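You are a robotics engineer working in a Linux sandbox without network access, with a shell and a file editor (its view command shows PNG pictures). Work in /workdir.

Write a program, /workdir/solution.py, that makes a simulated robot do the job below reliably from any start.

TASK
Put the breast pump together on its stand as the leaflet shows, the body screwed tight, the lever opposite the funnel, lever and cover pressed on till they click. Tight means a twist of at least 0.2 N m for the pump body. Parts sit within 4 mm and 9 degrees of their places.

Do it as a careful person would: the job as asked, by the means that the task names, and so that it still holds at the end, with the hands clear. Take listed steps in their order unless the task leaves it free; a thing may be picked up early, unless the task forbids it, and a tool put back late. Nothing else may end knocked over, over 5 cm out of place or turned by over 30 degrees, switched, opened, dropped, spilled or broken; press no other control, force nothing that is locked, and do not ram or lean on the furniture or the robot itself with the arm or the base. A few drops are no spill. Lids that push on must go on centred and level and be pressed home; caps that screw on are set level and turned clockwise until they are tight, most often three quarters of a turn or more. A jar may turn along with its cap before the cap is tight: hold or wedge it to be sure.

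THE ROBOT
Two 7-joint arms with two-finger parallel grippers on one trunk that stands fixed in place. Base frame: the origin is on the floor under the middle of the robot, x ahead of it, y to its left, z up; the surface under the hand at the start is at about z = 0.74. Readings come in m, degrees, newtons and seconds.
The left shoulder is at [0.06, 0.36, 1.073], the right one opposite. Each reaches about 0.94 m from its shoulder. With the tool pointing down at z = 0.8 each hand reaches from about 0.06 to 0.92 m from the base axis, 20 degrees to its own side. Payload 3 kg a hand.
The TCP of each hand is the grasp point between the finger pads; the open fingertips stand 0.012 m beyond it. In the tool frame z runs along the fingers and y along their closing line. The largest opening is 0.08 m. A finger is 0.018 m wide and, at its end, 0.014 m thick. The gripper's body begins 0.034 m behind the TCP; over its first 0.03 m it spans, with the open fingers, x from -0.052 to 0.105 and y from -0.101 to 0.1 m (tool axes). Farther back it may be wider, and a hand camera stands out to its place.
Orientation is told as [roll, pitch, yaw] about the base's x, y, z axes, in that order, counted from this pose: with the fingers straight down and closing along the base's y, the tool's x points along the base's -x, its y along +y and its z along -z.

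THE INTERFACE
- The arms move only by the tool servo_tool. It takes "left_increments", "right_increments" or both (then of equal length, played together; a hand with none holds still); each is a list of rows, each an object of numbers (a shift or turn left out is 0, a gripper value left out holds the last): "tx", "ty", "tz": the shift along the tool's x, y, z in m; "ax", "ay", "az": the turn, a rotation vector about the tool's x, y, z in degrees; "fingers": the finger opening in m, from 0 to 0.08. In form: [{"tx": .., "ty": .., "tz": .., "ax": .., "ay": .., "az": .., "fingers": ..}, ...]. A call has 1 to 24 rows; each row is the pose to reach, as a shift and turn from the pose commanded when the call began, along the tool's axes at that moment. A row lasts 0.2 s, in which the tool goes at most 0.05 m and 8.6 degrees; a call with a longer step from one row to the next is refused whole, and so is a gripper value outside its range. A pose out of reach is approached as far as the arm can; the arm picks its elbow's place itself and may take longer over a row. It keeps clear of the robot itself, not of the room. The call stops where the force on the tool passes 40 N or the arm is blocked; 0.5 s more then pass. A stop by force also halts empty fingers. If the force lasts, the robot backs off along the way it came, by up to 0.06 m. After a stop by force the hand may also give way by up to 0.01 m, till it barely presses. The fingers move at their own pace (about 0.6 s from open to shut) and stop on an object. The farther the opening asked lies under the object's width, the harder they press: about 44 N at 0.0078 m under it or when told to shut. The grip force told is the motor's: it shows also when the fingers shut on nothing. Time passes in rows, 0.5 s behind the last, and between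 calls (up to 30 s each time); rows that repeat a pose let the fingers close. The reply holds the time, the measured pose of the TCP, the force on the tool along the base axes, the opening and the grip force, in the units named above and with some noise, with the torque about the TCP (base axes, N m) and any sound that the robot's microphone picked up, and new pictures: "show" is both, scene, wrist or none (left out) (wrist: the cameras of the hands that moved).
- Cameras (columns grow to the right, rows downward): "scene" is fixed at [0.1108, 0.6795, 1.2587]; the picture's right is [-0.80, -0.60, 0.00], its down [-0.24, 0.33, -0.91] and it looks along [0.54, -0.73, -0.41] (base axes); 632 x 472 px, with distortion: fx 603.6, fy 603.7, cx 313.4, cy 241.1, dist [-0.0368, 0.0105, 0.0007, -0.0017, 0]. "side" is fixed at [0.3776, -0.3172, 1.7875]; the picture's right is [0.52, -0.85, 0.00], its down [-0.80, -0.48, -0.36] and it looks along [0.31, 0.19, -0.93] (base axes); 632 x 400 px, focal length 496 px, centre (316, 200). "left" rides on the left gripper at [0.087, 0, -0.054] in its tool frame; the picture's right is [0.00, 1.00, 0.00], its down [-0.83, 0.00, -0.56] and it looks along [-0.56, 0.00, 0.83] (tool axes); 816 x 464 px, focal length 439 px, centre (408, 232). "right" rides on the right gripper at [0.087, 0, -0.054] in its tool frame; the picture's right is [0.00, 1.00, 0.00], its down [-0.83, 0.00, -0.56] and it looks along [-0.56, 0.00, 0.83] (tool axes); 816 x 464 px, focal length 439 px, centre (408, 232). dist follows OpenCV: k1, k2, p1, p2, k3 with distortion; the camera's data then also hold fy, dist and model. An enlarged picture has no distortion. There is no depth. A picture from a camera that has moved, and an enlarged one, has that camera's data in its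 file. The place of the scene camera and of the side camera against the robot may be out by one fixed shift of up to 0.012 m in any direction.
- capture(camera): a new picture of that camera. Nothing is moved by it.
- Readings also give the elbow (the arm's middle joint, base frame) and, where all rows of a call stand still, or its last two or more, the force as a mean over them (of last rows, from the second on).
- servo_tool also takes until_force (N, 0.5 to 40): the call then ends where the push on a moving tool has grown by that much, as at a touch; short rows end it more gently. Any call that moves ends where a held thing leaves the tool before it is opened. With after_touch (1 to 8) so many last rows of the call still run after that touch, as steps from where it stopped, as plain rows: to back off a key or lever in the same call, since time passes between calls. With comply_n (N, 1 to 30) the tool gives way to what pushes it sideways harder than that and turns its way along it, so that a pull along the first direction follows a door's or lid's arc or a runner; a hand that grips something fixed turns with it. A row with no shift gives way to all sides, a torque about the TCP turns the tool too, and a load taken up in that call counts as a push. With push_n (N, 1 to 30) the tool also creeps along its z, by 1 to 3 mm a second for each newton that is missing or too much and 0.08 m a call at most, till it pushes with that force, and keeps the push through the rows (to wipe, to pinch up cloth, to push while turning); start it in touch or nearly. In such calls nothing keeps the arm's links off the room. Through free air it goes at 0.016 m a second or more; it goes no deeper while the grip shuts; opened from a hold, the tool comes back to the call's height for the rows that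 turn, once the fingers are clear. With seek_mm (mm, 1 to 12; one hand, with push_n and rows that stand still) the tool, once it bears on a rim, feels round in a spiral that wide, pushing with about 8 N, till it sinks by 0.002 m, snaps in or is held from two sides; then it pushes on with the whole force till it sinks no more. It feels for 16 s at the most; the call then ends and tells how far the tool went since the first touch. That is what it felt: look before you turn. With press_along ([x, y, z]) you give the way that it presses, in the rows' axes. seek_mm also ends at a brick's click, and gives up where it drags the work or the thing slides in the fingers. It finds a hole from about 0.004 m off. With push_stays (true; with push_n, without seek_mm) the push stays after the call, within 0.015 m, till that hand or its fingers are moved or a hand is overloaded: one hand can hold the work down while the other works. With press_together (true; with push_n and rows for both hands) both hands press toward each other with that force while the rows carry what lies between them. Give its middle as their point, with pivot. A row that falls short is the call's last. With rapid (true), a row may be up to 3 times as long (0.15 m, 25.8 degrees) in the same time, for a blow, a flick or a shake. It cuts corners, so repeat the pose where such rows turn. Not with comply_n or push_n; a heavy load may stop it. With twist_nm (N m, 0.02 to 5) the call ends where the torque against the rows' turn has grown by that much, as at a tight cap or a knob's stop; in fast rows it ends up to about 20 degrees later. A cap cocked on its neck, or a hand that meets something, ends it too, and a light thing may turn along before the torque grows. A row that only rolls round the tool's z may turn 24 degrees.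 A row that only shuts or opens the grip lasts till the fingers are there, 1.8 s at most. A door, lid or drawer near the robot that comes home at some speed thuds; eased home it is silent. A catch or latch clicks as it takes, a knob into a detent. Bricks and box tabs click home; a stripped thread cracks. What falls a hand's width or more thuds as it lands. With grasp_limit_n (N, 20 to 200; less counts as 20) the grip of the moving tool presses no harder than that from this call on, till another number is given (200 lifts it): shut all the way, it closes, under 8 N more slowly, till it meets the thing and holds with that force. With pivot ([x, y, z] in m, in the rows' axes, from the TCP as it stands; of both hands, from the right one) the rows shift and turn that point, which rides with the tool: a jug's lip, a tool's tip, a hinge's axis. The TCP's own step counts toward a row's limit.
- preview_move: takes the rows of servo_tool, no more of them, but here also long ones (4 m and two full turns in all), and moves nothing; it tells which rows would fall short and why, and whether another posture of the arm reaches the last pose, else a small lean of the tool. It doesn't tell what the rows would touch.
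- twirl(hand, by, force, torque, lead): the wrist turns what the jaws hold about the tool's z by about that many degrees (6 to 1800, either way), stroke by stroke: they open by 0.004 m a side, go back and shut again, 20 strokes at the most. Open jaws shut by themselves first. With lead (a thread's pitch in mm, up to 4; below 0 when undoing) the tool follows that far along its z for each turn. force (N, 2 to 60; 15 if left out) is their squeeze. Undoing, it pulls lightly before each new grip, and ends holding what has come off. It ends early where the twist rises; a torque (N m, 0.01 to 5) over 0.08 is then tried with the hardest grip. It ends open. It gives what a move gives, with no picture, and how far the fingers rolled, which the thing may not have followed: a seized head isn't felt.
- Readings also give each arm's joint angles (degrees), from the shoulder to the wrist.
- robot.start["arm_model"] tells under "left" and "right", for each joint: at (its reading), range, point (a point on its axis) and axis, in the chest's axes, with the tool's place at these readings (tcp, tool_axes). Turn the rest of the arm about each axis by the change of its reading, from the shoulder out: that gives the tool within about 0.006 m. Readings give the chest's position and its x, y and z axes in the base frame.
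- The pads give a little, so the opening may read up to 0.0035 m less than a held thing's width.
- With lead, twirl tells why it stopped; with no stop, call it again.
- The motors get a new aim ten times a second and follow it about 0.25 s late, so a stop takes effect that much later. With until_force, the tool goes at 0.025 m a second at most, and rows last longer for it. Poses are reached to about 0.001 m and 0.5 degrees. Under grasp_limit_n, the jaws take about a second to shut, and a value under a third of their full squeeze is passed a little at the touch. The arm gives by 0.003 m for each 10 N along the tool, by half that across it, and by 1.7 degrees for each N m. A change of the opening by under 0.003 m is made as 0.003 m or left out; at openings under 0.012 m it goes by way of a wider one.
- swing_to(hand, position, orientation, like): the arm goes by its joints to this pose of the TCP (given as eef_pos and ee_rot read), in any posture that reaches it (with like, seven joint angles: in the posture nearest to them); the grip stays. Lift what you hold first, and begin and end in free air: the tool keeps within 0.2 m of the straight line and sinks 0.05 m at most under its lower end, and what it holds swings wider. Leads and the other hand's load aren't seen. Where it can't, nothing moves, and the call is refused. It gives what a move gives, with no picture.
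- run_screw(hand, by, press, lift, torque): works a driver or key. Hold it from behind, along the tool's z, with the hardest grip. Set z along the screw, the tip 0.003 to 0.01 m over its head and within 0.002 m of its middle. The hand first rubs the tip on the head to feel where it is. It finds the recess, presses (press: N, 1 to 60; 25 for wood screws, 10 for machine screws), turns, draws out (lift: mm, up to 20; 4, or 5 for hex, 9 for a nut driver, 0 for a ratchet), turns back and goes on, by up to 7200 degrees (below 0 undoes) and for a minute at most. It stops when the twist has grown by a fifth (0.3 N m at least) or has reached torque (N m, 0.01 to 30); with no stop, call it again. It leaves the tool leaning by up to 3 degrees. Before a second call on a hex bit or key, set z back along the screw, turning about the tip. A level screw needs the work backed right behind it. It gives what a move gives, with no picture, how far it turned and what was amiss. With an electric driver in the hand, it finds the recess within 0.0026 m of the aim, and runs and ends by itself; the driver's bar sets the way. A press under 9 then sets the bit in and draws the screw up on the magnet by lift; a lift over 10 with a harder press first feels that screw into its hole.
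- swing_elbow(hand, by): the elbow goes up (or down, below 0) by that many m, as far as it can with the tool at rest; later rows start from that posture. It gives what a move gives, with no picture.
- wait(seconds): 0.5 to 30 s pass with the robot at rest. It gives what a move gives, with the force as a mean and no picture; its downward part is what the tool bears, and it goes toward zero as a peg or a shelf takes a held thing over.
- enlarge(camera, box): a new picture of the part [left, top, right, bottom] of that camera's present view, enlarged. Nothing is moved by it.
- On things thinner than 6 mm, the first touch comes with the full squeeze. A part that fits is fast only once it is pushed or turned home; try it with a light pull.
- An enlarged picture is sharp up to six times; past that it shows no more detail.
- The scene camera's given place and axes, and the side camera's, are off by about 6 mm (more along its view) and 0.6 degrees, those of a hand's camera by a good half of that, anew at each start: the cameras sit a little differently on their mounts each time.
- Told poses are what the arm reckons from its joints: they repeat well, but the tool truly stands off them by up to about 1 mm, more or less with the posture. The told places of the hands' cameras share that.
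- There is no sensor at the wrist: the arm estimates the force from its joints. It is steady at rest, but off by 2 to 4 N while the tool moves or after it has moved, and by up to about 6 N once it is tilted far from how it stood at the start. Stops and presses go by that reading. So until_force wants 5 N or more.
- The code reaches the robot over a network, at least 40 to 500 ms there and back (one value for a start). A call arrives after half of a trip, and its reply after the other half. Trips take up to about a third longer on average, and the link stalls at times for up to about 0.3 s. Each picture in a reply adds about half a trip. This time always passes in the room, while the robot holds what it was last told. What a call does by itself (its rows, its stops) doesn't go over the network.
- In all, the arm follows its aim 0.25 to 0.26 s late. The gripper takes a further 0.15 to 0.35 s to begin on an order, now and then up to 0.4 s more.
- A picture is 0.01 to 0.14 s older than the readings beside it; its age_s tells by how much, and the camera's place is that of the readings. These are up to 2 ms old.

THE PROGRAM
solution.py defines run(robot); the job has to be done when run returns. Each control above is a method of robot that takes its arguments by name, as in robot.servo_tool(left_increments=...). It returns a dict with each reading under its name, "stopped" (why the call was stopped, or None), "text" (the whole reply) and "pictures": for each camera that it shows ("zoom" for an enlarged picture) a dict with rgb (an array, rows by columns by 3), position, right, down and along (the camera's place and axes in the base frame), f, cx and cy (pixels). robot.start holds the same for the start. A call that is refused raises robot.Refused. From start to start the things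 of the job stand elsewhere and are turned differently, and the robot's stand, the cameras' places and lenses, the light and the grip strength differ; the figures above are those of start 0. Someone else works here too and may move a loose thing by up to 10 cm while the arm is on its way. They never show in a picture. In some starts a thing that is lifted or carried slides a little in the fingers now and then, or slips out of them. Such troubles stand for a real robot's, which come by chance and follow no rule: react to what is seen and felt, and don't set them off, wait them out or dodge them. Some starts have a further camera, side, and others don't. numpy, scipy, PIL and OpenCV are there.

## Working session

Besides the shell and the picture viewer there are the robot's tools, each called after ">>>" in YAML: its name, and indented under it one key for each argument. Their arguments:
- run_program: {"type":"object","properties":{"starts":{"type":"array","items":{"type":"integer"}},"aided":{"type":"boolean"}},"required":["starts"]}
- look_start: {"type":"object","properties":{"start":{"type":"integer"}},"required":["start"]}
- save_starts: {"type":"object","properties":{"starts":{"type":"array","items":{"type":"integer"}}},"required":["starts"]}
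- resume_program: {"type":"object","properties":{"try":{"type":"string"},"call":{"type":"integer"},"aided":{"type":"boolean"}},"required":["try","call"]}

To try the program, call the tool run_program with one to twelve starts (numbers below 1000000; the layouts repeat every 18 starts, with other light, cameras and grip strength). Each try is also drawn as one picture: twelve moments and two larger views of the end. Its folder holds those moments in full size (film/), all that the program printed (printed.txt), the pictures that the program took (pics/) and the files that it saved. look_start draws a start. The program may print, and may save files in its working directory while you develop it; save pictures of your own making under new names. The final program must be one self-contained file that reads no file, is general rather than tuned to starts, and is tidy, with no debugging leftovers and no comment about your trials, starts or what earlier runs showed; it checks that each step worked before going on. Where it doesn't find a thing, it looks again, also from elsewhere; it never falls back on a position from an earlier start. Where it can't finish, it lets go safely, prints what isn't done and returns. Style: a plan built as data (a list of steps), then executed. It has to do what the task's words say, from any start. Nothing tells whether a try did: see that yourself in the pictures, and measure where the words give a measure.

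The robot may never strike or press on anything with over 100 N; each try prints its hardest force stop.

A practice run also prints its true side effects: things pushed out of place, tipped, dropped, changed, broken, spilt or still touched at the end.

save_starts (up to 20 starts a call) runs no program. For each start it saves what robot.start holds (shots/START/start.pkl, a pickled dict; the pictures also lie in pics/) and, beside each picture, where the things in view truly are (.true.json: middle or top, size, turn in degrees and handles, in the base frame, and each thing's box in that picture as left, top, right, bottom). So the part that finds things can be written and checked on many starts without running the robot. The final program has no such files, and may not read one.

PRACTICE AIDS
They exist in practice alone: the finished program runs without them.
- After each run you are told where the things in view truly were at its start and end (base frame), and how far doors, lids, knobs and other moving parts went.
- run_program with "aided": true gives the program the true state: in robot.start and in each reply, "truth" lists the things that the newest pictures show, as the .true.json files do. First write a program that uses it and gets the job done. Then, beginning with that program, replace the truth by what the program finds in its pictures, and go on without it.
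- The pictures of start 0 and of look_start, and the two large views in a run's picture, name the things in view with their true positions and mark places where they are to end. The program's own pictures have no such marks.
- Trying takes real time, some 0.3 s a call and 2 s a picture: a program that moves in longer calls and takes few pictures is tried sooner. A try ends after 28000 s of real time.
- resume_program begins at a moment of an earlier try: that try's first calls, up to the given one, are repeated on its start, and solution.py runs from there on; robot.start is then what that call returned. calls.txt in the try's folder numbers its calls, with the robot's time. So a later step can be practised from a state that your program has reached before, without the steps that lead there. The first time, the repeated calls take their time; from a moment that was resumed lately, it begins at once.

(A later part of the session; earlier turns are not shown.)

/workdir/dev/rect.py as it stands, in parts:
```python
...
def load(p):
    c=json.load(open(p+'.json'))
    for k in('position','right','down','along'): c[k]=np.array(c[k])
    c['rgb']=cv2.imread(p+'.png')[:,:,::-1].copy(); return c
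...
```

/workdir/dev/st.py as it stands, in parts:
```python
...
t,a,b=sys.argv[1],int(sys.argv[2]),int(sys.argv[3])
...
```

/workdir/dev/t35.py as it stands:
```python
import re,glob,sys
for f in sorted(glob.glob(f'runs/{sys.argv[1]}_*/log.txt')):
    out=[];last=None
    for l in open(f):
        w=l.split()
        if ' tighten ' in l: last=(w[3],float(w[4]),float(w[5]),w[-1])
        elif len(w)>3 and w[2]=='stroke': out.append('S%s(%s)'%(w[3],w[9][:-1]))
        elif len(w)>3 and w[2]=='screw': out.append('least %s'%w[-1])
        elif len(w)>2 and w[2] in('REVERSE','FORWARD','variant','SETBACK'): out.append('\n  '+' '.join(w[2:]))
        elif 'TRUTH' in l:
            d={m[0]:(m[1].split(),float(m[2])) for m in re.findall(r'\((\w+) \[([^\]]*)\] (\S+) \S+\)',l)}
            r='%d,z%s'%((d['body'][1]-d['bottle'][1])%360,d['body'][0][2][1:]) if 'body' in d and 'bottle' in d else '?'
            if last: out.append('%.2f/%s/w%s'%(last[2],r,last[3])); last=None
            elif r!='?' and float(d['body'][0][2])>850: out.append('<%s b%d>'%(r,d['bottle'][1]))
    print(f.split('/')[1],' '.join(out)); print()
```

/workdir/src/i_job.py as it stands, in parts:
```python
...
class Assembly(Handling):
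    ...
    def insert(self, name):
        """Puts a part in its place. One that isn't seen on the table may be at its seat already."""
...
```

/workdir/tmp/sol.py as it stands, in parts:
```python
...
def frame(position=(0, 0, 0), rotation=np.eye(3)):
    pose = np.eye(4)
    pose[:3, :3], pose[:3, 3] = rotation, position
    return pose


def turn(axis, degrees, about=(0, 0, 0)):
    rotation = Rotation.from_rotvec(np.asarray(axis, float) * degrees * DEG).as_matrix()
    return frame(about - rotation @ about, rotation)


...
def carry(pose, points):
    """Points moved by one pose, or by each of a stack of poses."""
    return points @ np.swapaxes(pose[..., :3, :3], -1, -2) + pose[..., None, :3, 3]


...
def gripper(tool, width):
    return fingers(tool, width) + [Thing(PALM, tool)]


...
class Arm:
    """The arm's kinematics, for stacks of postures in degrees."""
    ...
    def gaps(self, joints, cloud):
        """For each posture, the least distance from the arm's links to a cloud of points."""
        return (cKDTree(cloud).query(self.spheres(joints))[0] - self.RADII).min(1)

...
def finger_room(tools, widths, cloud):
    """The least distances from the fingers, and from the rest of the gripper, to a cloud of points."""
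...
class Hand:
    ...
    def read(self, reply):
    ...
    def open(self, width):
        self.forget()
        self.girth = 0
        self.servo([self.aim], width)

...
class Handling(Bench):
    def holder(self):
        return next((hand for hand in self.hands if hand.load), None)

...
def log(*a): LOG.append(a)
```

>>> run_program:
  starts: [75,77,78,79,81,83,93,67,68,76]
  aided: true

```text
start 75: the program ran to its end; ended at 418 s after 293 calls; force stops 0; side effects: none; picture: runs/047_start75/film.png
truly, at the start (base frame, m): pump stand middle [0.714, 0.13, 0.763], turned 4.0 degrees; collecting bottle middle [0.75, -0.027, 0.787], turned 36.0 degrees; pump valve middle [0.548, 0.036, 0.752], turned 42.0 degrees; pump diaphragm middle [0.845, 0.08, 0.752], turned -118.0 degrees; pump stem middle [0.832, -0.061, 0.763], turned 165.0 degrees; pump funnel middle [0.581, 0.276, 0.769], turned 79.0 degrees; funnel cushion middle [0.555, 0.159, 0.762], turned -86.0 degrees; pump body middle [0.784, 0.286, 0.76], turned 146.0 degrees; pump lever middle [0.759, -0.154, 0.761], turned 80.0 degrees; funnel cover middle [0.815, 0.458, 0.752], turned -52.0 degrees; lever post middle [0.747, -0.243, 0.787], turned -85.0 degrees; funnel block middle [0.66, 0.325, 0.751], turned -90.0 degrees
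truly, at the end (base frame, m): pump stand middle [0.529, -0.13, 0.763], turned -26.0 degrees; collecting bottle middle [0.528, -0.13, 0.799], turned -145.0 degrees; pump valve middle [0.529, -0.13, 0.846], turned -161.0 degrees; pump diaphragm middle [0.845, 0.08, 0.752], turned -118.0 degrees; pump stem middle [0.832, -0.061, 0.763], turned 165.0 degrees; pump funnel middle [0.581, 0.276, 0.769], turned 79.0 degrees; funnel cushion middle [0.555, 0.159, 0.762], turned -86.0 degrees; pump body middle [0.527, -0.148, 0.873], turned 86.0 degrees; pump lever middle [0.759, -0.154, 0.761], turned 80.0 degrees; funnel cover middle [0.815, 0.458, 0.752], turned -52.0 degrees; lever post middle [0.747, -0.243, 0.787], turned -85.0 degrees; funnel block middle [0.66, 0.325, 0.751], turned -90.0 degrees
[]

start 77: the program ran to its end; ended at 440 s after 293 calls; force stops 0; side effects: none; picture: runs/047_start77/film.png
truly, at the start (base frame, m): pump stand middle [0.651, 0.118, 0.763], turned -178.0 degrees; collecting bottle middle [0.637, -0.084, 0.787], turned 168.0 degrees; pump valve middle [0.547, -0.072, 0.752], turned 38.0 degrees; pump diaphragm middle [0.768, 0.046, 0.752], turned 73.0 degrees; pump stem middle [0.516, -0.207, 0.763], turned 116.0 degrees; pump funnel middle [0.488, 0.334, 0.769], turned 124.0 degrees; funnel cushion middle [0.768, 0.123, 0.762], turned -79.0 degrees; pump body middle [0.522, 0.122, 0.76], turned 119.0 degrees; pump lever middle [0.809, -0.235, 0.761], turned -42.0 degrees; funnel cover middle [0.667, 0.482, 0.752], turned 62.0 degrees; lever post middle [0.69, -0.22, 0.787], turned -90.0 degrees; funnel block middle [0.61, 0.325, 0.751], turned -90.0 degrees
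truly, at the end (base frame, m): pump stand middle [0.391, -0.02, 0.763], turned 144.0 degrees; collecting bottle middle [0.39, -0.02, 0.799], turned 81.0 degrees; pump valve middle [0.39, -0.02, 0.846], turned -95.0 degrees; pump diaphragm middle [0.768, 0.046, 0.752], turned 73.0 degrees; pump stem middle [0.516, -0.207, 0.763], turned 116.0 degrees; pump funnel middle [0.488, 0.334, 0.769], turned 124.0 degrees; funnel cushion middle [0.768, 0.123, 0.762], turned -79.0 degrees; pump body middle [0.373, -0.025, 0.873], turned 17.0 degrees; pump lever middle [0.809, -0.235, 0.761], turned -42.0 degrees; funnel cover middle [0.667, 0.482, 0.752], turned 62.0 degrees; lever post middle [0.69, -0.22, 0.787], turned -90.0 degrees
[]

start 78: the program ran to its end; ended at 429 s after 286 calls; force stops 0; side effects: none; picture: runs/047_start78/film.png
truly, at the start (base frame, m): pump stand middle [0.729, 0.176, 0.763], turned 59.0 degrees; collecting bottle middle [0.546, 0.054, 0.787], turned -53.0 degrees; pump valve middle [0.552, 0.175, 0.752], turned 171.0 degrees; pump diaphragm middle [0.666, 0.055, 0.752], turned 10.0 degrees; pump stem middle [0.771, 0.004, 0.763], turned -156.0 degrees; pump funnel middle [0.653, 0.539, 0.769], turned 141.0 degrees; funnel cushion middle [0.547, 0.243, 0.762], turned -174.0 degrees; pump body middle [0.709, 0.32, 0.78], turned -76.0 degrees; pump lever middle [0.723, -0.178, 0.76], turned 54.0 degrees; funnel cover middle [0.711, 0.433, 0.752], turned -4.0 degrees; funnel block middle [0.61, 0.375, 0.751], turned -90.0 degrees; lever post middle [0.67, -0.232, 0.787], turned -63.0 degrees
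truly, at the end (base frame, m): pump stand middle [0.499, -0.12, 0.763], turned -1.0 degrees; collecting bottle middle [0.499, -0.12, 0.799], turned 122.0 degrees; pump valve middle [0.499, -0.12, 0.846], turned -22.0 degrees; pump diaphragm middle [0.666, 0.055, 0.752], turned 10.0 degrees; pump stem middle [0.771, 0.004, 0.763], turned -156.0 degrees; pump funnel middle [0.653, 0.539, 0.769], turned 141.0 degrees; funnel cushion middle [0.547, 0.243, 0.762], turned -174.0 degrees; pump body middle [0.497, -0.138, 0.873], turned 85.0 degrees; pump lever middle [0.723, -0.178, 0.76], turned 54.0 degrees; funnel cover middle [0.711, 0.433, 0.752], turned -4.0 degrees; lever post middle [0.67, -0.232, 0.787], turned -63.0 degrees; leaflet middle [0.946, 0.141, 0.873], turned -91.0 degrees
[]

start 79: the program ran to its end; ended at 414 s after 300 calls; force stops 1, the hardest at 40 N; side effects: none; picture: runs/047_start79/film.png
truly, at the start (base frame, m): pump stand middle [0.59, 0.153, 0.763], turned 79.0 degrees; collecting bottle middle [0.454, 0.072, 0.787], turned 113.0 degrees; pump valve middle [0.376, 0.002, 0.752], turned 85.0 degrees; pump diaphragm middle [0.81, 0.036, 0.752], turned 97.0 degrees; pump stem middle [0.549, 0.026, 0.763], turned 58.0 degrees; pump funnel middle [0.58, 0.532, 0.769], turned 71.0 degrees; funnel cushion middle [0.762, 0.284, 0.762], turned -63.0 degrees; pump body middle [0.775, 0.191, 0.76], turned -99.0 degrees; pump lever middle [0.805, -0.165, 0.761], turned 109.0 degrees; funnel cover middle [0.704, 0.427, 0.752], turned 28.0 degrees; lever post middle [0.69, -0.17, 0.787], turned -90.0 degrees; funnel block middle [0.61, 0.375, 0.751], turned -90.0 degrees
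truly, at the end (base frame, m): pump stand middle [0.498, -0.128, 0.763], turned 71.0 degrees; collecting bottle middle [0.498, -0.128, 0.799], turned -25.0 degrees; pump valve middle [0.498, -0.128, 0.846], turned -30.0 degrees; pump diaphragm middle [0.81, 0.036, 0.752], turned 97.0 degrees; pump stem middle [0.549, 0.026, 0.763], turned 58.0 degrees; pump funnel middle [0.58, 0.532, 0.769], turned 71.0 degrees; funnel cushion middle [0.762, 0.284, 0.762], turned -63.0 degrees; pump body middle [0.499, -0.146, 0.873], turned 94.0 degrees; pump lever middle [0.805, -0.165, 0.761], turned 109.0 degrees; funnel cover middle [0.704, 0.427, 0.752], turned 28.0 degrees; lever post middle [0.69, -0.17, 0.787], turned -90.0 degrees
[]

start 81: the program ran to its end; ended at 437 s after 314 calls; force stops 1, the hardest at 40 N; side effects: none; picture: runs/047_start81/film.png
truly, at the start (base frame, m): pump stand middle [0.732, -0.067, 0.763], turned 179.0 degrees; collecting bottle middle [0.884, -0.283, 0.787], turned -29.0 degrees; pump valve middle [0.668, 0.1, 0.752], turned 164.0 degrees; pump diaphragm middle [0.585, 0.185, 0.752], turned -40.0 degrees; pump stem middle [0.608, 0.024, 0.763], turned -20.0 degrees; pump funnel middle [0.791, 0.318, 0.769], turned 30.0 degrees; funnel cushion middle [0.478, 0.167, 0.762], turned 96.0 degrees; pump body middle [0.938, 0.34, 0.76], turned 163.0 degrees; pump lever middle [0.588, -0.198, 0.761], turned 110.0 degrees; funnel cover middle [0.745, 0.159, 0.752], turned 175.0 degrees; funnel block middle [0.66, 0.325, 0.751], turned -90.0 degrees; lever post middle [0.74, -0.22, 0.787], turned -90.0 degrees
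truly, at the end (base frame, m): pump stand middle [0.45, -0.018, 0.763], turned -144.0 degrees; collecting bottle middle [0.45, -0.019, 0.799], turned -13.0 degrees; pump valve middle [0.451, -0.019, 0.846], turned 61.0 degrees; pump diaphragm middle [0.585, 0.185, 0.752], turned -40.0 degrees; pump stem middle [0.608, 0.024, 0.763], turned -20.0 degrees; pump funnel middle [0.791, 0.318, 0.769], turned 30.0 degrees; funnel cushion middle [0.478, 0.167, 0.762], turned 96.0 degrees; pump body middle [0.432, -0.022, 0.873], turned 9.0 degrees; pump lever middle [0.588, -0.198, 0.761], turned 110.0 degrees; funnel cover middle [0.745, 0.159, 0.752], turned 175.0 degrees; lever post middle [0.74, -0.22, 0.787], turned -90.0 degrees; funnel block middle [0.66, 0.325, 0.751], turned -90.0 degrees
[]

start 83: the program ran to its end; ended at 620 s after 348 calls; force stops 0; side effects: none; picture: runs/047_start83/film.png
truly, at the start (base frame, m): pump stand middle [0.738, 0.094, 0.763], turned 86.0 degrees; collecting bottle middle [0.733, -0.019, 0.787], turned 59.0 degrees; pump valve middle [0.571, 0.258, 0.752], turned -47.0 degrees; pump diaphragm middle [0.465, -0.04, 0.752], turned -20.0 degrees; pump stem middle [0.663, -0.253, 0.763], turned -74.0 degrees; pump funnel middle [0.751, 0.252, 0.769], turned -34.0 degrees; funnel cushion middle [0.565, -0.048, 0.762], turned 46.0 degrees; pump body middle [0.899, 0.395, 0.76], turned 115.0 degrees; pump lever middle [0.853, -0.254, 0.761], turned -42.0 degrees; funnel cover middle [0.707, 0.495, 0.752], turned 141.0 degrees; funnel block middle [0.66, 0.325, 0.751], turned -90.0 degrees; lever post middle [0.74, -0.22, 0.787], turned -90.0 degrees
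truly, at the end (base frame, m): pump stand middle [0.521, 0.111, 0.763], turned 64.0 degrees; collecting bottle middle [0.52, 0.11, 0.799], turned -151.0 degrees; pump valve middle [0.521, 0.11, 0.846], turned 75.0 degrees; pump diaphragm middle [0.465, -0.04, 0.752], turned -20.0 degrees; pump stem middle [0.663, -0.253, 0.763], turned -74.0 degrees; pump funnel middle [0.751, 0.252, 0.769], turned -34.0 degrees; funnel cushion middle [0.565, -0.048, 0.762], turned 46.0 degrees; pump body middle [0.502, 0.111, 0.873], turned -1.0 degrees; pump lever middle [0.853, -0.254, 0.761], turned -42.0 degrees; funnel cover middle [0.707, 0.495, 0.752], turned 141.0 degrees; funnel block middle [0.66, 0.325, 0.751], turned -90.0 degrees; lever post middle [0.74, -0.22, 0.787], turned -90.0 degrees; leaflet middle [0.99, 0.078, 0.873], turned -94.0 degrees
[]

start 93: the program ran to its end; ended at 655 s after 379 calls; force stops 0; side effects: none; picture: runs/047_start93/film.png
truly, at the start (base frame, m): pump stand middle [0.714, 0.13, 0.763], turned 4.0 degrees; collecting bottle middle [0.75, -0.027, 0.787], turned 36.0 degrees; pump valve middle [0.548, 0.036, 0.752], turned 42.0 degrees; pump diaphragm middle [0.845, 0.08, 0.752], turned -118.0 degrees; pump stem middle [0.832, -0.061, 0.763], turned 165.0 degrees; pump funnel middle [0.581, 0.276, 0.769], turned 79.0 degrees; funnel cushion middle [0.555, 0.159, 0.762], turned -86.0 degrees; pump body middle [0.784, 0.286, 0.76], turned 146.0 degrees; pump lever middle [0.759, -0.154, 0.761], turned 80.0 degrees; funnel cover middle [0.815, 0.458, 0.752], turned -52.0 degrees; lever post middle [0.747, -0.243, 0.787], turned -85.0 degrees; funnel block middle [0.66, 0.325, 0.751], turned -90.0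 degrees
truly, at the end (base frame, m): pump stand middle [0.53, -0.128, 0.763], turned -26.0 degrees; collecting bottle middle [0.529, -0.128, 0.799], turned -71.0 degrees; pump valve middle [0.53, -0.128, 0.846], turned -3.0 degrees; pump diaphragm middle [0.845, 0.08, 0.752], turned -118.0 degrees; pump stem middle [0.832, -0.061, 0.763], turned 165.0 degrees; pump funnel middle [0.581, 0.276, 0.769], turned 79.0 degrees; funnel cushion middle [0.555, 0.159, 0.762], turned -86.0 degrees; pump body middle [0.529, -0.146, 0.873], turned 88.0 degrees; pump lever middle [0.759, -0.154, 0.761], turned 80.0 degrees; funnel cover middle [0.815, 0.458, 0.752], turned -52.0 degrees; lever post middle [0.747, -0.243, 0.787], turned -85.0 degrees; funnel block middle [0.66, 0.325, 0.751], turned -90.0 degrees
Setback: the valve has slipped out of the fingers
[]

start 67: the program ran to its end; ended at 427 s after 320 calls; force stops 2, the hardest at 40 N; side effects: none; picture: runs/047_start67/film.png
truly, at the start (base frame, m): pump stand middle [0.673, 0.064, 0.763], turned -180.0 degrees; collecting bottle middle [0.544, -0.076, 0.787], turned 177.0 degrees; pump valve middle [0.636, 0.248, 0.752], turned 60.0 degrees; pump diaphragm middle [0.585, 0.182, 0.752], turned -89.0 degrees; pump stem middle [0.525, 0.081, 0.763], turned 100.0 degrees; pump funnel middle [0.816, 0.578, 0.769], turned 112.0 degrees; funnel cushion middle [0.439, 0.194, 0.762], turned 49.0 degrees; pump body middle [0.748, 0.273, 0.76], turned -11.0 degrees; pump lever middle [0.713, -0.171, 0.76], turned 4.0 degrees; funnel cover middle [0.759, 0.474, 0.752], turned -120.0 degrees; lever post middle [0.69, -0.07, 0.787], turned -90.0 degrees; funnel block middle [0.61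, 0.475, 0.751], turned -90.0 degrees; leaflet middle [0.93, 0.247, 0.873], turned -94.0 degrees
truly, at the end (base frame, m): pump stand middle [0.38, 0.002, 0.763], turned 157.0 degrees; collecting bottle middle [0.38, 0.002, 0.799], turned -64.0 degrees; pump valve middle [0.381, 0.002, 0.846], turned 93.0 degrees; pump diaphragm middle [0.585, 0.182, 0.752], turned -89.0 degrees; pump stem middle [0.525, 0.081, 0.763], turned 100.0 degrees; pump funnel middle [0.816, 0.578, 0.769], turned 112.0 degrees; funnel cushion middle [0.439, 0.194, 0.762], turned 49.0 degrees; pump body middle [0.364, 0.009, 0.873], turned -23.0 degrees; pump lever middle [0.713, -0.171, 0.76], turned 4.0 degrees; funnel cover middle [0.759, 0.474, 0.752], turned -120.0 degrees; lever post middle [0.69, -0.07, 0.787], turned -90.0 degrees
[]

start 68: the program ran to its end; ended at 450 s after 366 calls; force stops 0; side effects: none; picture: runs/047_start68/film.png
truly, at the start (base frame, m): pump stand middle [0.748, -0.083, 0.763], turned 104.0 degrees; collecting bottle middle [0.58, -0.013, 0.787], turned -83.0 degrees; pump valve middle [0.792, 0.046, 0.752], turned -7.0 degrees; pump diaphragm middle [0.453, 0.004, 0.752], turned 3.0 degrees; pump stem middle [0.452, -0.138, 0.763], turned -9.0 degrees; pump funnel middle [0.455, 0.38, 0.769], turned 1.0 degrees; funnel cushion middle [0.412, 0.132, 0.762], turned -56.0 degrees; pump body middle [0.617, 0.114, 0.76], turned 30.0 degrees; pump lever middle [0.881, -0.258, 0.761], turned 166.0 degrees; funnel cover middle [0.758, 0.294, 0.752], turned -48.0 degrees; lever post middle [0.69, -0.27, 0.787], turned -90.0 degrees; funnel block middle [0.61, 0.275, 0.751], turned -90.0 degrees
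truly, at the end (base frame, m): pump stand middle [0.578, -0.151, 0.763], turned 127.0 degrees; collecting bottle middle [0.578, -0.151, 0.799], turned -15.0 degrees; pump valve middle [0.578, -0.151, 0.846], turned 24.0 degrees; pump diaphragm middle [0.453, 0.004, 0.752], turned 3.0 degrees; pump stem middle [0.452, -0.138, 0.763], turned -9.0 degrees; pump funnel middle [0.455, 0.38, 0.769], turned 1.0 degrees; funnel cushion middle [0.412, 0.132, 0.762], turned -56.0 degrees; pump body middle [0.581, -0.169, 0.873], turned 101.0 degrees; pump lever middle [0.881, -0.258, 0.761], turned 166.0 degrees; funnel cover middle [0.758, 0.294, 0.752], turned -48.0 degrees; lever post middle [0.69, -0.27, 0.787], turned -90.0 degrees; funnel block middle [0.61, 0.275, 0.751], turned -90.0 degrees; leaflet middle [0.95, 0.118, 0.873], turned -93.0 degrees
[]

start 76: the program ran to its end; ended at 621 s after 655 calls; force stops 1, the hardest at 40 N; side effects: none; picture: runs/047_start76/film.png
truly, at the start (base frame, m): pump stand middle [0.7, 0.1, 0.763], turned -90.0 degrees; collecting bottle middle [0.804, -0.067, 0.787], turned -112.0 degrees; pump valve middle [0.598, 0.014, 0.752], turned -170.0 degrees; pump diaphragm middle [0.693, -0.046, 0.752], turned -139.0 degrees; pump stem middle [0.521, -0.101, 0.763], turned -27.0 degrees; pump funnel middle [0.512, 0.175, 0.769], turned 134.0 degrees; funnel cushion middle [0.825, 0.099, 0.762], turned 129.0 degrees; pump body middle [0.812, 0.292, 0.76], turned -10.0 degrees; pump lever middle [0.49, -0.001, 0.761], turned -116.0 degrees; funnel cover middle [0.811, 0.413, 0.752], turned 79.0 degrees; funnel block middle [0.66, 0.325, 0.751], turned -90.0 degrees; lever post middle [0.74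, -0.22, 0.787], turned -90.0 degrees
truly, at the end (base frame, m): pump stand middle [0.611, 0.119, 0.763], turned -112.0 degrees; collecting bottle middle [0.611, 0.119, 0.799], turned -155.0 degrees; pump valve middle [0.612, 0.119, 0.846], turned 112.0 degrees; pump diaphragm middle [0.693, -0.046, 0.752], turned -139.0 degrees; pump stem middle [0.521, -0.101, 0.763], turned -27.0 degrees; pump funnel middle [0.512, 0.175, 0.769], turned 134.0 degrees; funnel cushion middle [0.825, 0.099, 0.762], turned 129.0 degrees; pump body middle [0.624, 0.132, 0.874], turned -134.0 degrees; pump lever middle [0.49, -0.001, 0.761], turned -116.0 degrees; funnel cover middle [0.811, 0.413, 0.752], turned 79.0 degrees; funnel block middle [0.66, 0.325, 0.751], turned -90.0 degrees; lever post middle [0.74, -0.22, 0.787], turned -90.0 degrees; leaflet middle [0.992, 0.088, 0.873], turned -91.0 degrees
[]
```

```bash
cd /workdir; python3 dev/t35.py 047 | sed -E 's#,z[0-9]+/w[0-9.]+##g' | cut -c1-400; grep -h "heard" runs/047*/log.txt | cut -c1-200; grep -B3 -A3 "TEXT.*40" runs/047_start{67,76,79,81}/log.txt | grep -B3 -A3 "TEXT" | cut -c1-220
```

```text
047_start67 <92,z79 b-152> least 641 S192(0.14) S181(0.2) S181(-0.13) S136(-0.03) 
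  variant lean 4 
  variant F 9.5 0.02/132 -0.03/125 -0.02/117 0.10/110 0.13/102 0.02/94 0.03/87 0.07/79 0.12/72 0.09/65 0.13/57 0.26/51 
  variant F 9.4 0.17/69 0.04/62 -0.01/56 -0.07/48 0.12/41 0.84/41 
  variant lean 4 
  variant F -0.2 0.09/41 0.51/41 0.77/41 
  variant lean 7 
  variant F -0.2 0.64/41 
  variant lean 0 
  variant F 0 0.69/41 <41,z73 b-64> <41,z73 b-64>

047_start68 <188,z79 b-83> least 621 S196(0.1) S180(0.16) S180(-0.08) S164(0.02) 
  variant lean 4 
  variant F 8.32 -0.01/354 -0.07/347 -0.09/339 -0.04/332 0.02/324 -0.12/317 -0.04/309 -0.04/302 -0.07/294 -0.07/287 -0.06/279 -0.04/272 
  variant F 8.6 -0.04/265 0.04/258 -0.05/250 -0.01/243 -0.00/235 -0.04/228 0.04/220 0.03/212 -0.01/205 0.03/197 0.06/190 -0.07/182 
  variant F 1.8 -0.00/175 0.07/168 0.27/160 0.26/153 0.14/144 0.86/142 
  variant lean 4 
  variant F 2.1 0.31/141 0.77/141 
  variant lean 7 
  variant F 10.4 0.05/135 0.07/127 0.09/120 0.61/116 
  variant lean 0 
  variant F -0.03 0.56/115 <116,z73 b-15> <116,z73 b-15>

047_start75 <241,z79 b29> least 627 S177(0.09) S180(0.01) S180(0.17) S180(0.16) S180(0.15) 
  variant lean 4 
  variant F 4.31 0.77/232 
  variant lean 4 
  variant F 13.3 0.67/232 
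  variant lean 7 
  variant F 12.1 0.69/232 
  variant lean 0 
  variant F 0.45 0.71/231 <231,z73 b-145> <231,z73 b-145>

047_start76 <314,z79 b-74> least 638 S287(0.11) S181(0.19) S177(0.01) 
  variant lean 4 
  variant F 8.11 0.15/137 0.14/130 0.07/122 0.24/115 0.17/107 0.14/100 0.18/92 0.21/85 0.14/77 0.24/70 0.18/62 0.24/55 
  variant F 6.6 0.06/107 0.12/100 0.05/93 0.10/85 0.07/77 0.06/70 0.04/62 0.14/55 0.01/47 -0.07/40 -0.10/32 0.01/25 
  variant F 8.2 0.09/101 0.09/94 0.04/87 0.10/79 0.10/72 0.07/64 0.13/57 0.06/49 0.11/42 0.09/34 0.05/26 0.05/19 
  variant F 8.1 -0.01/102 0.05/94 0.07/87 0.05/79 0.04/72 0.04/65 0.07/57 -0.01/50 -0.05/43 0.03/35 0.01/28 0.10/20 
  variant F 7.9 0.07/102 0.07/95 0.05/88 0.09/80 0.04/73 0.04/65 0.12/58 0.10/50 0.17/43 0.18/35 0.14/27 0.23/20 
  variant F 7.8 0.09/101 0.04/94 -0.05/86 0.07/79 0.01/72 0.10/64 0.15/57 0.12/49 0.10/41 0.07/34 0.10/27 0.07/19 
  variant lean 4 
  variant F 6.2 -0.04/101 -0.05/94 -0.04/87 0.03/79 -0.14/72 -0.07/64 -0.02/57 -0.04/49 -0.07/41 -0.07/34 -0.01/26 0.08/19 
  variant F 8.3 -0.03/101 0.10/93 0.04/87 0.04/79 0.07/72 0.06/64 0.10/57 0.11/49 0.04/42 0.06/34 0.09/27 0.30/19 
  variant F 7.5 -0.08/102 -0.22/94 -0.19/87 -0.08/79 -0.07/72 -0.14/64 -0.16/57 -0.07/49 -0.14/42 -0.10/34 -0.17/27 -0.04/19 
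  variant F 7.7 0.04/102 0.09/94 0.07/87 0.05/79 0.09/72 0.03/64 0.12/57 0.02/49 0.06/42 0.05/34 0.17/27 0.55/21 
  variant F 7.7 0.06/102 0.15/94 0.10/87 0.10/79 0.12/71 0.14/64 0.06/57 0.03/49 0.12/42 0.08/34 0.14/27 0.61/21 
  variant lean 7 
  variant F 12.2 0.01/102 0.04/94 -0.04/87 0.02/79 0.04/72 0.08/64 0.07/57 0.03/49 0.02/42 0.08/34 0.21/27 0.53/22 
  variant F 13.8 0.10/103 0.07/96 0.04/88 0.11/81 0.10/73 0.09/65 0.07/58 0.12/51 0.12/43 0.07/36 0.09/28 0.64/23 
  variant lean 0 
  variant F 0.31 0.04/103 0.07/95 0.07/87 0.12/80 0.01/72 0.06/64 0.10/57 0.04/49 0.10/42 0.10/35 0.14/27 0.66/21 <21,z74 b-155> <21,z74 b-155>

047_start77 <312,z79 b-177> least 613 S208(-0.15) S182(-0.03) S178(-0.13) S182(-0.2) S89.8(-0.1) 
  variant lean 4 
  variant F 10.7 0.95/300 
  variant lean 4 
  variant F 7 0.95/297 
  variant lean 7 
  variant F 8 0.79/296 
  variant lean 0 
  variant F -0.04 0.94/296 <296,z73 b81> <296,z73 b81>

047_start78 <338,z79 b-68> least 646 S172(0.11) S182(0.15) S181(-0.02) S180(-0.01) S180(-0.01) S5.36(0.08) 
  variant lean 4 
  variant F 4.04 0.72/328 
  variant lean 4 
  variant F 4.3 0.96/324 
  variant lean 7 
  variant F 10.2 0.93/324 
  variant lean 0 
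  variant F -0.08 0.89/323 <323,z73 b122> <323,z73 b122>

047_start79 <195,z79 b90> least 607 S190(0.23) S181(0.26) S181(0.23) S181(0.17) S180(0.4) 
  variant lean 4 
  variant F 8.63 0.16/150 0.08/142 0.01/135 0.14/127 -0.01/120 0.88/119 
  variant lean 4 
  variant F 12.8 0.82/119 
  variant lean 7 
  variant F 6.4 0.62/119 
  variant lean 0 
  variant F 0.12 0.79/119 <119,z73 b-25> <119,z73 b-25>

047_start81 <97,z79 b83> least 646 S248(-0.08) S180(-0.1) S180(-0.08) S180(-0.15) S96.3(0.05) 
  variant lean 4 
  variant F 2.93 0.07/82 0.15/75 0.12/67 0.28/59 0.23/52 0.19/44 0.18/37 0.31/30 0.36/22 0.96/22 
  variant lean 4 
  variant F 19.5 0.57/22 
  variant lean 7 
  variant F 10.8 0.63/22 
  variant lean 0 
  variant F 0 0.84/22 <22,z73 b-13> <22,z73 b-13>

047_start83 <219,z79 b81> least 644 S172(-0.05) S181(-0.08) S179(-0.03) S128(-0.16) 
  variant lean 4 
  variant F 8.28 0.02/312 0.09/304 0.05/297 -0.02/290 0.10/282 -0.02/275 0.11/267 0.04/260 0.07/252 0.10/244 0.12/237 0.00/229 
  variant F 9 0.09/229 0.05/222 0.08/214 -0.06/206 0.07/199 -0.09/193 -0.14/185 0.69/183 
  variant lean 4 
  variant F 3.3 0.04/176 0.60/171 
  variant lean 7 
  variant F 3.9 0.08/163 -0.08/156 0.12/150 0.02/149 0.36/149 0.49/150 0.50/149 0.17/150 -0.03/149 0.70/149 
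  variant lean 0 
  variant F 0.15 0.23/149 0.89/150 <150,z73 b-151> <150,z73 b-151>

047_start93 
  SETBACK the valve has slipped out of the fingers <234,z79 b36> least 702 S176(0.01) S180(0.02) S180(-0.04) S180(0.05) S180(-0.09) 
  variant lean 4 
  variant F 4.77 -0.04/212 0.07/205 -0.09/198 0.05/190 0.03/182 0.04/175 -0.01/167 0.08/161 0.77/159 
  variant lean 4 
  variant F 1.1 0.64/159 
  variant lean 7 
  variant F 10.3 0.88/159 
  variant lean 0 
  variant F 0.03 0.88/159 <159,z73 b-71> <159,z73 b-71>

#109 187s TEXT servo_tool heard: thud / stopped in row 5 (left hand): the held thing left the tool; the commanded pose is now the measured one
runs/047_start67/log.txt-#281 387s tighten 0 43.1 0.84 0.76 -0.92 [-2.6 1.4 3.2] 50.6
runs/047_start67/log.txt-#282 387s TRUTH (bottle [381 0 799] -109 0) (body [375 18 872] -68 0)
runs/047_start67/log.txt-#282 387s variant lean 4
runs/047_start67/log.txt:#286 393s TEXT servo_tool stopped in row 3 (left hand): the force on the tool passed its limit at 40 N (the readings are from after the stop); the commanded pose is now the measured one
runs/047_start67/log.txt-#286 393s variant F -0.2
runs/047_start67/log.txt-#288 395s tighten 0 7.14 0.09 0.1 -0.17 [-2.2 0.6 3.7] 51.3
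runs/047_start67/log.txt-#289 395s TRUTH (bottle [381 2 799] -73 1) (body [366 11 874] -32 1)
--
runs/047_start67/log.txt-#292 399s tighten 0 21.3 0.77 0.71 -0.92 [-0.7 -0.6 0.8] 50.8
runs/047_start67/log.txt-#293 399s TRUTH (bottle [381 2 799] -80 1) (body [367 13 873] -39 1)
runs/047_start67/log.txt-#293 399s variant lean 7
runs/047_start67/log.txt:#297 404s TEXT servo_tool stopped in row 4 (left hand): the force on the tool passed its limit at 40 N (the readings are from after the stop); the commanded pose is now the measured one
runs/047_start67/log.txt-#297 404s variant F -0.2
runs/047_start67/log.txt-#299 407s tighten 0 6.34 0.635 0.64 -0.8 [0 -1 0.7] 52.2
runs/047_start67/log.txt-#300 407s TRUTH (bottle [381 2 799] -64 1) (body [365 8 874] -23 1)
--
runs/047_start76/log.txt-#582 568s tighten 0 88.4 0.53 0.74 -0.59 [-1.7 0.9 14.8] 49
runs/047_start76/log.txt-#583 568s TRUTH (bottle [612 119 799] -154 1) (body [625 133 874] -132 1)
runs/047_start76/log.txt-#587 575s variant F 13.8
runs/047_start76/log.txt:#588 576s TEXT servo_tool stopped in row 1 (left hand): the force on the tool passed its limit at 40 N (the readings are from after the stop); the commanded pose is now the measured one
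runs/047_start76/log.txt-#589 577s tighten 0 7.25 0.095 0.13 -0.19 [0.4 -0.2 -15.3] 48.5
runs/047_start76/log.txt-#590 577s TRUTH (bottle [612 119 799] -154 0) (body [601 133 874] -51 0)
runs/047_start76/log.txt-#591 578s tighten 0 14.6 0.075 0.17 -0.11 [1.1 2.8 -15.9] 48.5
--
runs/047_start79/log.txt-#119 159s measure (0.678) pump [0.07 -0.07 0.17] [0.04 0 -0] 0.251 hold [-0.1 0.12 0.31] v119.jpg
runs/047_start79/log.txt-#119 159s line up [-0.7 -0.7 -0.12] [0.14 -0.19 0]
runs/047_start79/log.txt-#121 162s push 0.309 0 give 0.285 [-0.4 2.1 0.3] 14.8
runs/047_start79/log.txt:#122 164s TEXT servo_tool stopped in row 3 (left hand): the force on the tool passed its limit at 40 N (the readings are from after the stop); the commanded pose is now the measured one
runs/047_start79/log.txt-#122 164s pushed 0 [-0.48 0.79 0.34]
runs/047_start79/log.txt-#125 165s in hand 0.734 [-0.37 -0.09 0.47] [-0.11 -0.14 0] v125.jpg
runs/047_start79/log.txt-#125 165s measure (0.663) pump [-0.4 0.12 0.3] [-0.02 0.08 -0] 0.245 hold [0.04 -0.32 -0.58] v125.jpg
--
runs/047_start81/log.txt-#293 417s tighten 0 6.19 0.63 0.55 -0.18 [-4.1 0.2 11.4] 49.6
runs/047_start81/log.txt-#294 417s TRUTH (bottle [450 -18 799] -11 0) (body [433 -22 873] 11 0)
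runs/047_start81/log.txt-#294 417s variant lean 0
runs/047_start81/log.txt:#295 419s TEXT servo_tool stopped in row 1 (left hand): the force on the tool passed its limit at 40 N (the readings are from after the stop); the commanded pose is now the measured one
runs/047_start81/log.txt-#298 421s variant F 0
runs/047_start81/log.txt-#300 424s tighten 0 6.09 0.845 0.7 -0.34 [0 0.9 1.8] 51
runs/047_start81/log.txt-#301 424s TRUTH (bottle [450 -18 802] -11 0) (body [432 -22 876] 11 0)
```

```bash
cd /workdir && cat dev/st.py && cat > dev/t36.py <<'E'
import sys,pickle,glob,re,numpy as np
sys.path.insert(0,'/workdir'); src=''.join(open(f).read() for f in sorted(glob.glob('src/[a-e]_*.py'))); exec(src)
for d in sorted(glob.glob('runs/04[47]_start*')):
    L=open(d+'/log.txt').read().splitlines(); br=[l for l in L if ' brace ' in l][0]; n=int([l for l in L if ' tighten ' in l][0].split()[0][1:])-1
    st,S=pickle.load(open(d+'/states.pkl','rb')); H=S[n]['hands']; k=br.split()[3]=='right'; holder,hand=H[k],H[1-k]
    arm=Arm(st['arm_model'][br.split()[3]], frame(st["chest position"], np.transpose(st["chest axes"])))
    pts=np.vstack([t.points for t in gripper(holder['tool'],holder['width'])]); rolls=range(-30,121,15)
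    tools=np.array([hand['tool']@turn(Z,r) for r in rolls]); hp=np.vstack([t.points for t in gripper(np.eye(4),0.05)])
    print(d[5:],' '.join(br.split()[3:6]),(finger_room(tools,0.05,pts).min(0)*1000).round(),np.round([arm.gaps(holder['joints'][None],carry(t,hp))[0]*1000 for t in tools]))
E
python3 dev/t36.py
```

```text
from util import *
t,a,b=sys.argv[1],int(sys.argv[2]),int(sys.argv[3])
st,S=pickle.load(open(f'runs/{t}/states.pkl','rb'))
for n in range(a,b+1):
    if n not in S: continue
    print(n,end=' ')
    for h in S[n]['hands']:
        print('|',(h['tool'][:3,3]*1000).round(1),tool_angles(h['tool']).round(1),'aim',((h['aim']-h['tool'])[:3,3]*1000).round(1),'w %.1f'%(h['width']*1000),h['load'],end=' ')
    print()
044_start67 right 117 12 [ 3.  4.  8. 11. 16. 13. 10.  5.  3.  1.  1.] [ -5.   6.  29.  36.  38.  37.  25.  -0. -15. -15. -15.]
044_start68 left 246 6 [ 1.  1.  5.  9. 12. 13.  9.  6.  2.  0.  0.] [-16.   9.  29.  28.  31.  29.  28.  17.  -6. -25. -23.]
044_start69 left 231 6 [ 1.  3.  5.  9. 14. 15. 10.  8.  3.  2.  0.] [-15.   8.  32.  31.  34.  33.  31.  14.  -2. -21. -20.]
044_start70 right 15 0 [ 0.  3.  3.  8. 11. 16. 12.  7.  3.  1.  0.] [-5. 14. 40. 43. 45. 46. 43. 31. 12. -4. -5.]
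044_start71 right 117 12 [ 1.  3.  6. 10. 14. 12.  9.  4.  1.  0. -0.] [ -7.   2.  26.  33.  35.  34.  23.  -2. -18. -17. -19.]
044_start72 right 96 6 [-0.  2.  3.  8. 12. 13.  9.  6.  1.  1. -1.] [-10.  -2.  19.  34.  38.  36.  32.   6. -13. -14. -14.]
044_start73 right 102 12 [ 3.  3.  7. 10. 15. 11.  8.  2.  1. -0. -1.] [ -6.   9.  34.  37.  40.  36.  20.  -4. -12. -14. -12.]
044_start74 right 141 6 [ 1.  3.  5.  9. 14. 15. 10.  7.  2.  1.  0.] [-20.  -3.  17.  31.  33.  34.  31.  31.   7. -16. -21.]
044_start75 left 231 6 [-0.  3.  4.  8. 12. 15. 11.  8.  2.  1.  0.] [-20.   2.  27.  30.  33.  34.  30.  26.   3. -18. -20.]
044_start76 right 96 6 [ 0.  2.  4.  8. 13. 14. 10.  7.  2.  1. -0.] [-22.  -4.  15.  31.  32.  34.  31.  32.  10. -14. -22.]
044_start77 right 156 6 [ 1.  3.  4.  9. 14. 15. 10.  7.  2.  1.  0.] [-13.  -0.  17.  34.  34.  34.  34.  14. -10. -19. -16.]
044_start78 left 231 6 [ 0.  2.  4.  9. 13. 15. 10.  8.  3.  2. -0.] [-22.  -2.  23.  29.  31.  33.  29.  24.   0. -17. -23.]
047_start67 right 117 12 [ 2.  3.  6. 10. 14. 13.  9.  4.  1.  0. -0.] [ -7.   2.  25.  34.  36.  35.  26.   0. -17. -16. -17.]
047_start68 left 240 0 [-1.  2.  3.  8. 11. 15. 11.  8.  2.  1. -1.] [-18.   4.  29.  30.  33.  33.  30.  27.   2. -20. -21.]
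047_start75 left 231 6 [-0.  2.  3.  7. 12. 14.  9.  6.  1. -0. -1.] [-18.   4.  29.  31.  34.  34.  31.  24.   1. -19. -20.]
047_start76 right 102 12 [ 1.  3.  6.  9. 14. 12.  9.  3.  0.  0. -0.] [-23.  -3.  20.  26.  29.  29.  26.  26.   2. -22. -25.]
047_start77 right 156 6 [-0.  2.  3.  7. 12. 14.  9.  6.  1. -0. -0.] [-14.  -0.  16.  36.  36.  35.  36.  16.  -9. -19. -15.]
047_start78 left 231 6 [-0.  2.  3.  7. 11. 13.  8.  6.  1. -0. -1.] [-20.  -0.  25.  31.  33.  34.  31.  24.   0. -16. -21.]
047_start79 left 231 6 [-1.  1.  1.  6. 10. 13.  8.  5. -0. -1. -1.] [-21.  -2.  24.  31.  33.  35.  31.  26.   2. -15. -21.]
047_start81 right 156 6 [-1.  1.  3.  6. 11. 13.  8.  5.  0. -1. -1.] [-13.   1.  18.  29.  29.  29.  29.  18.  -7. -20. -17.]
047_start83 right 141 6 [-1.  0.  4.  8. 11. 13.  8.  6.  2.  0. -1.] [-25.  -8.  12.  28.  29.  32.  28.  29.  11. -14. -25.]
047_start93 left 231 6 [-1.  2.  3.  8. 11. 14. 10.  8.  2.  1. -1.] [-21.  -0.  25.  30.  32.  33.  30.  26.   2. -17. -21.]
```

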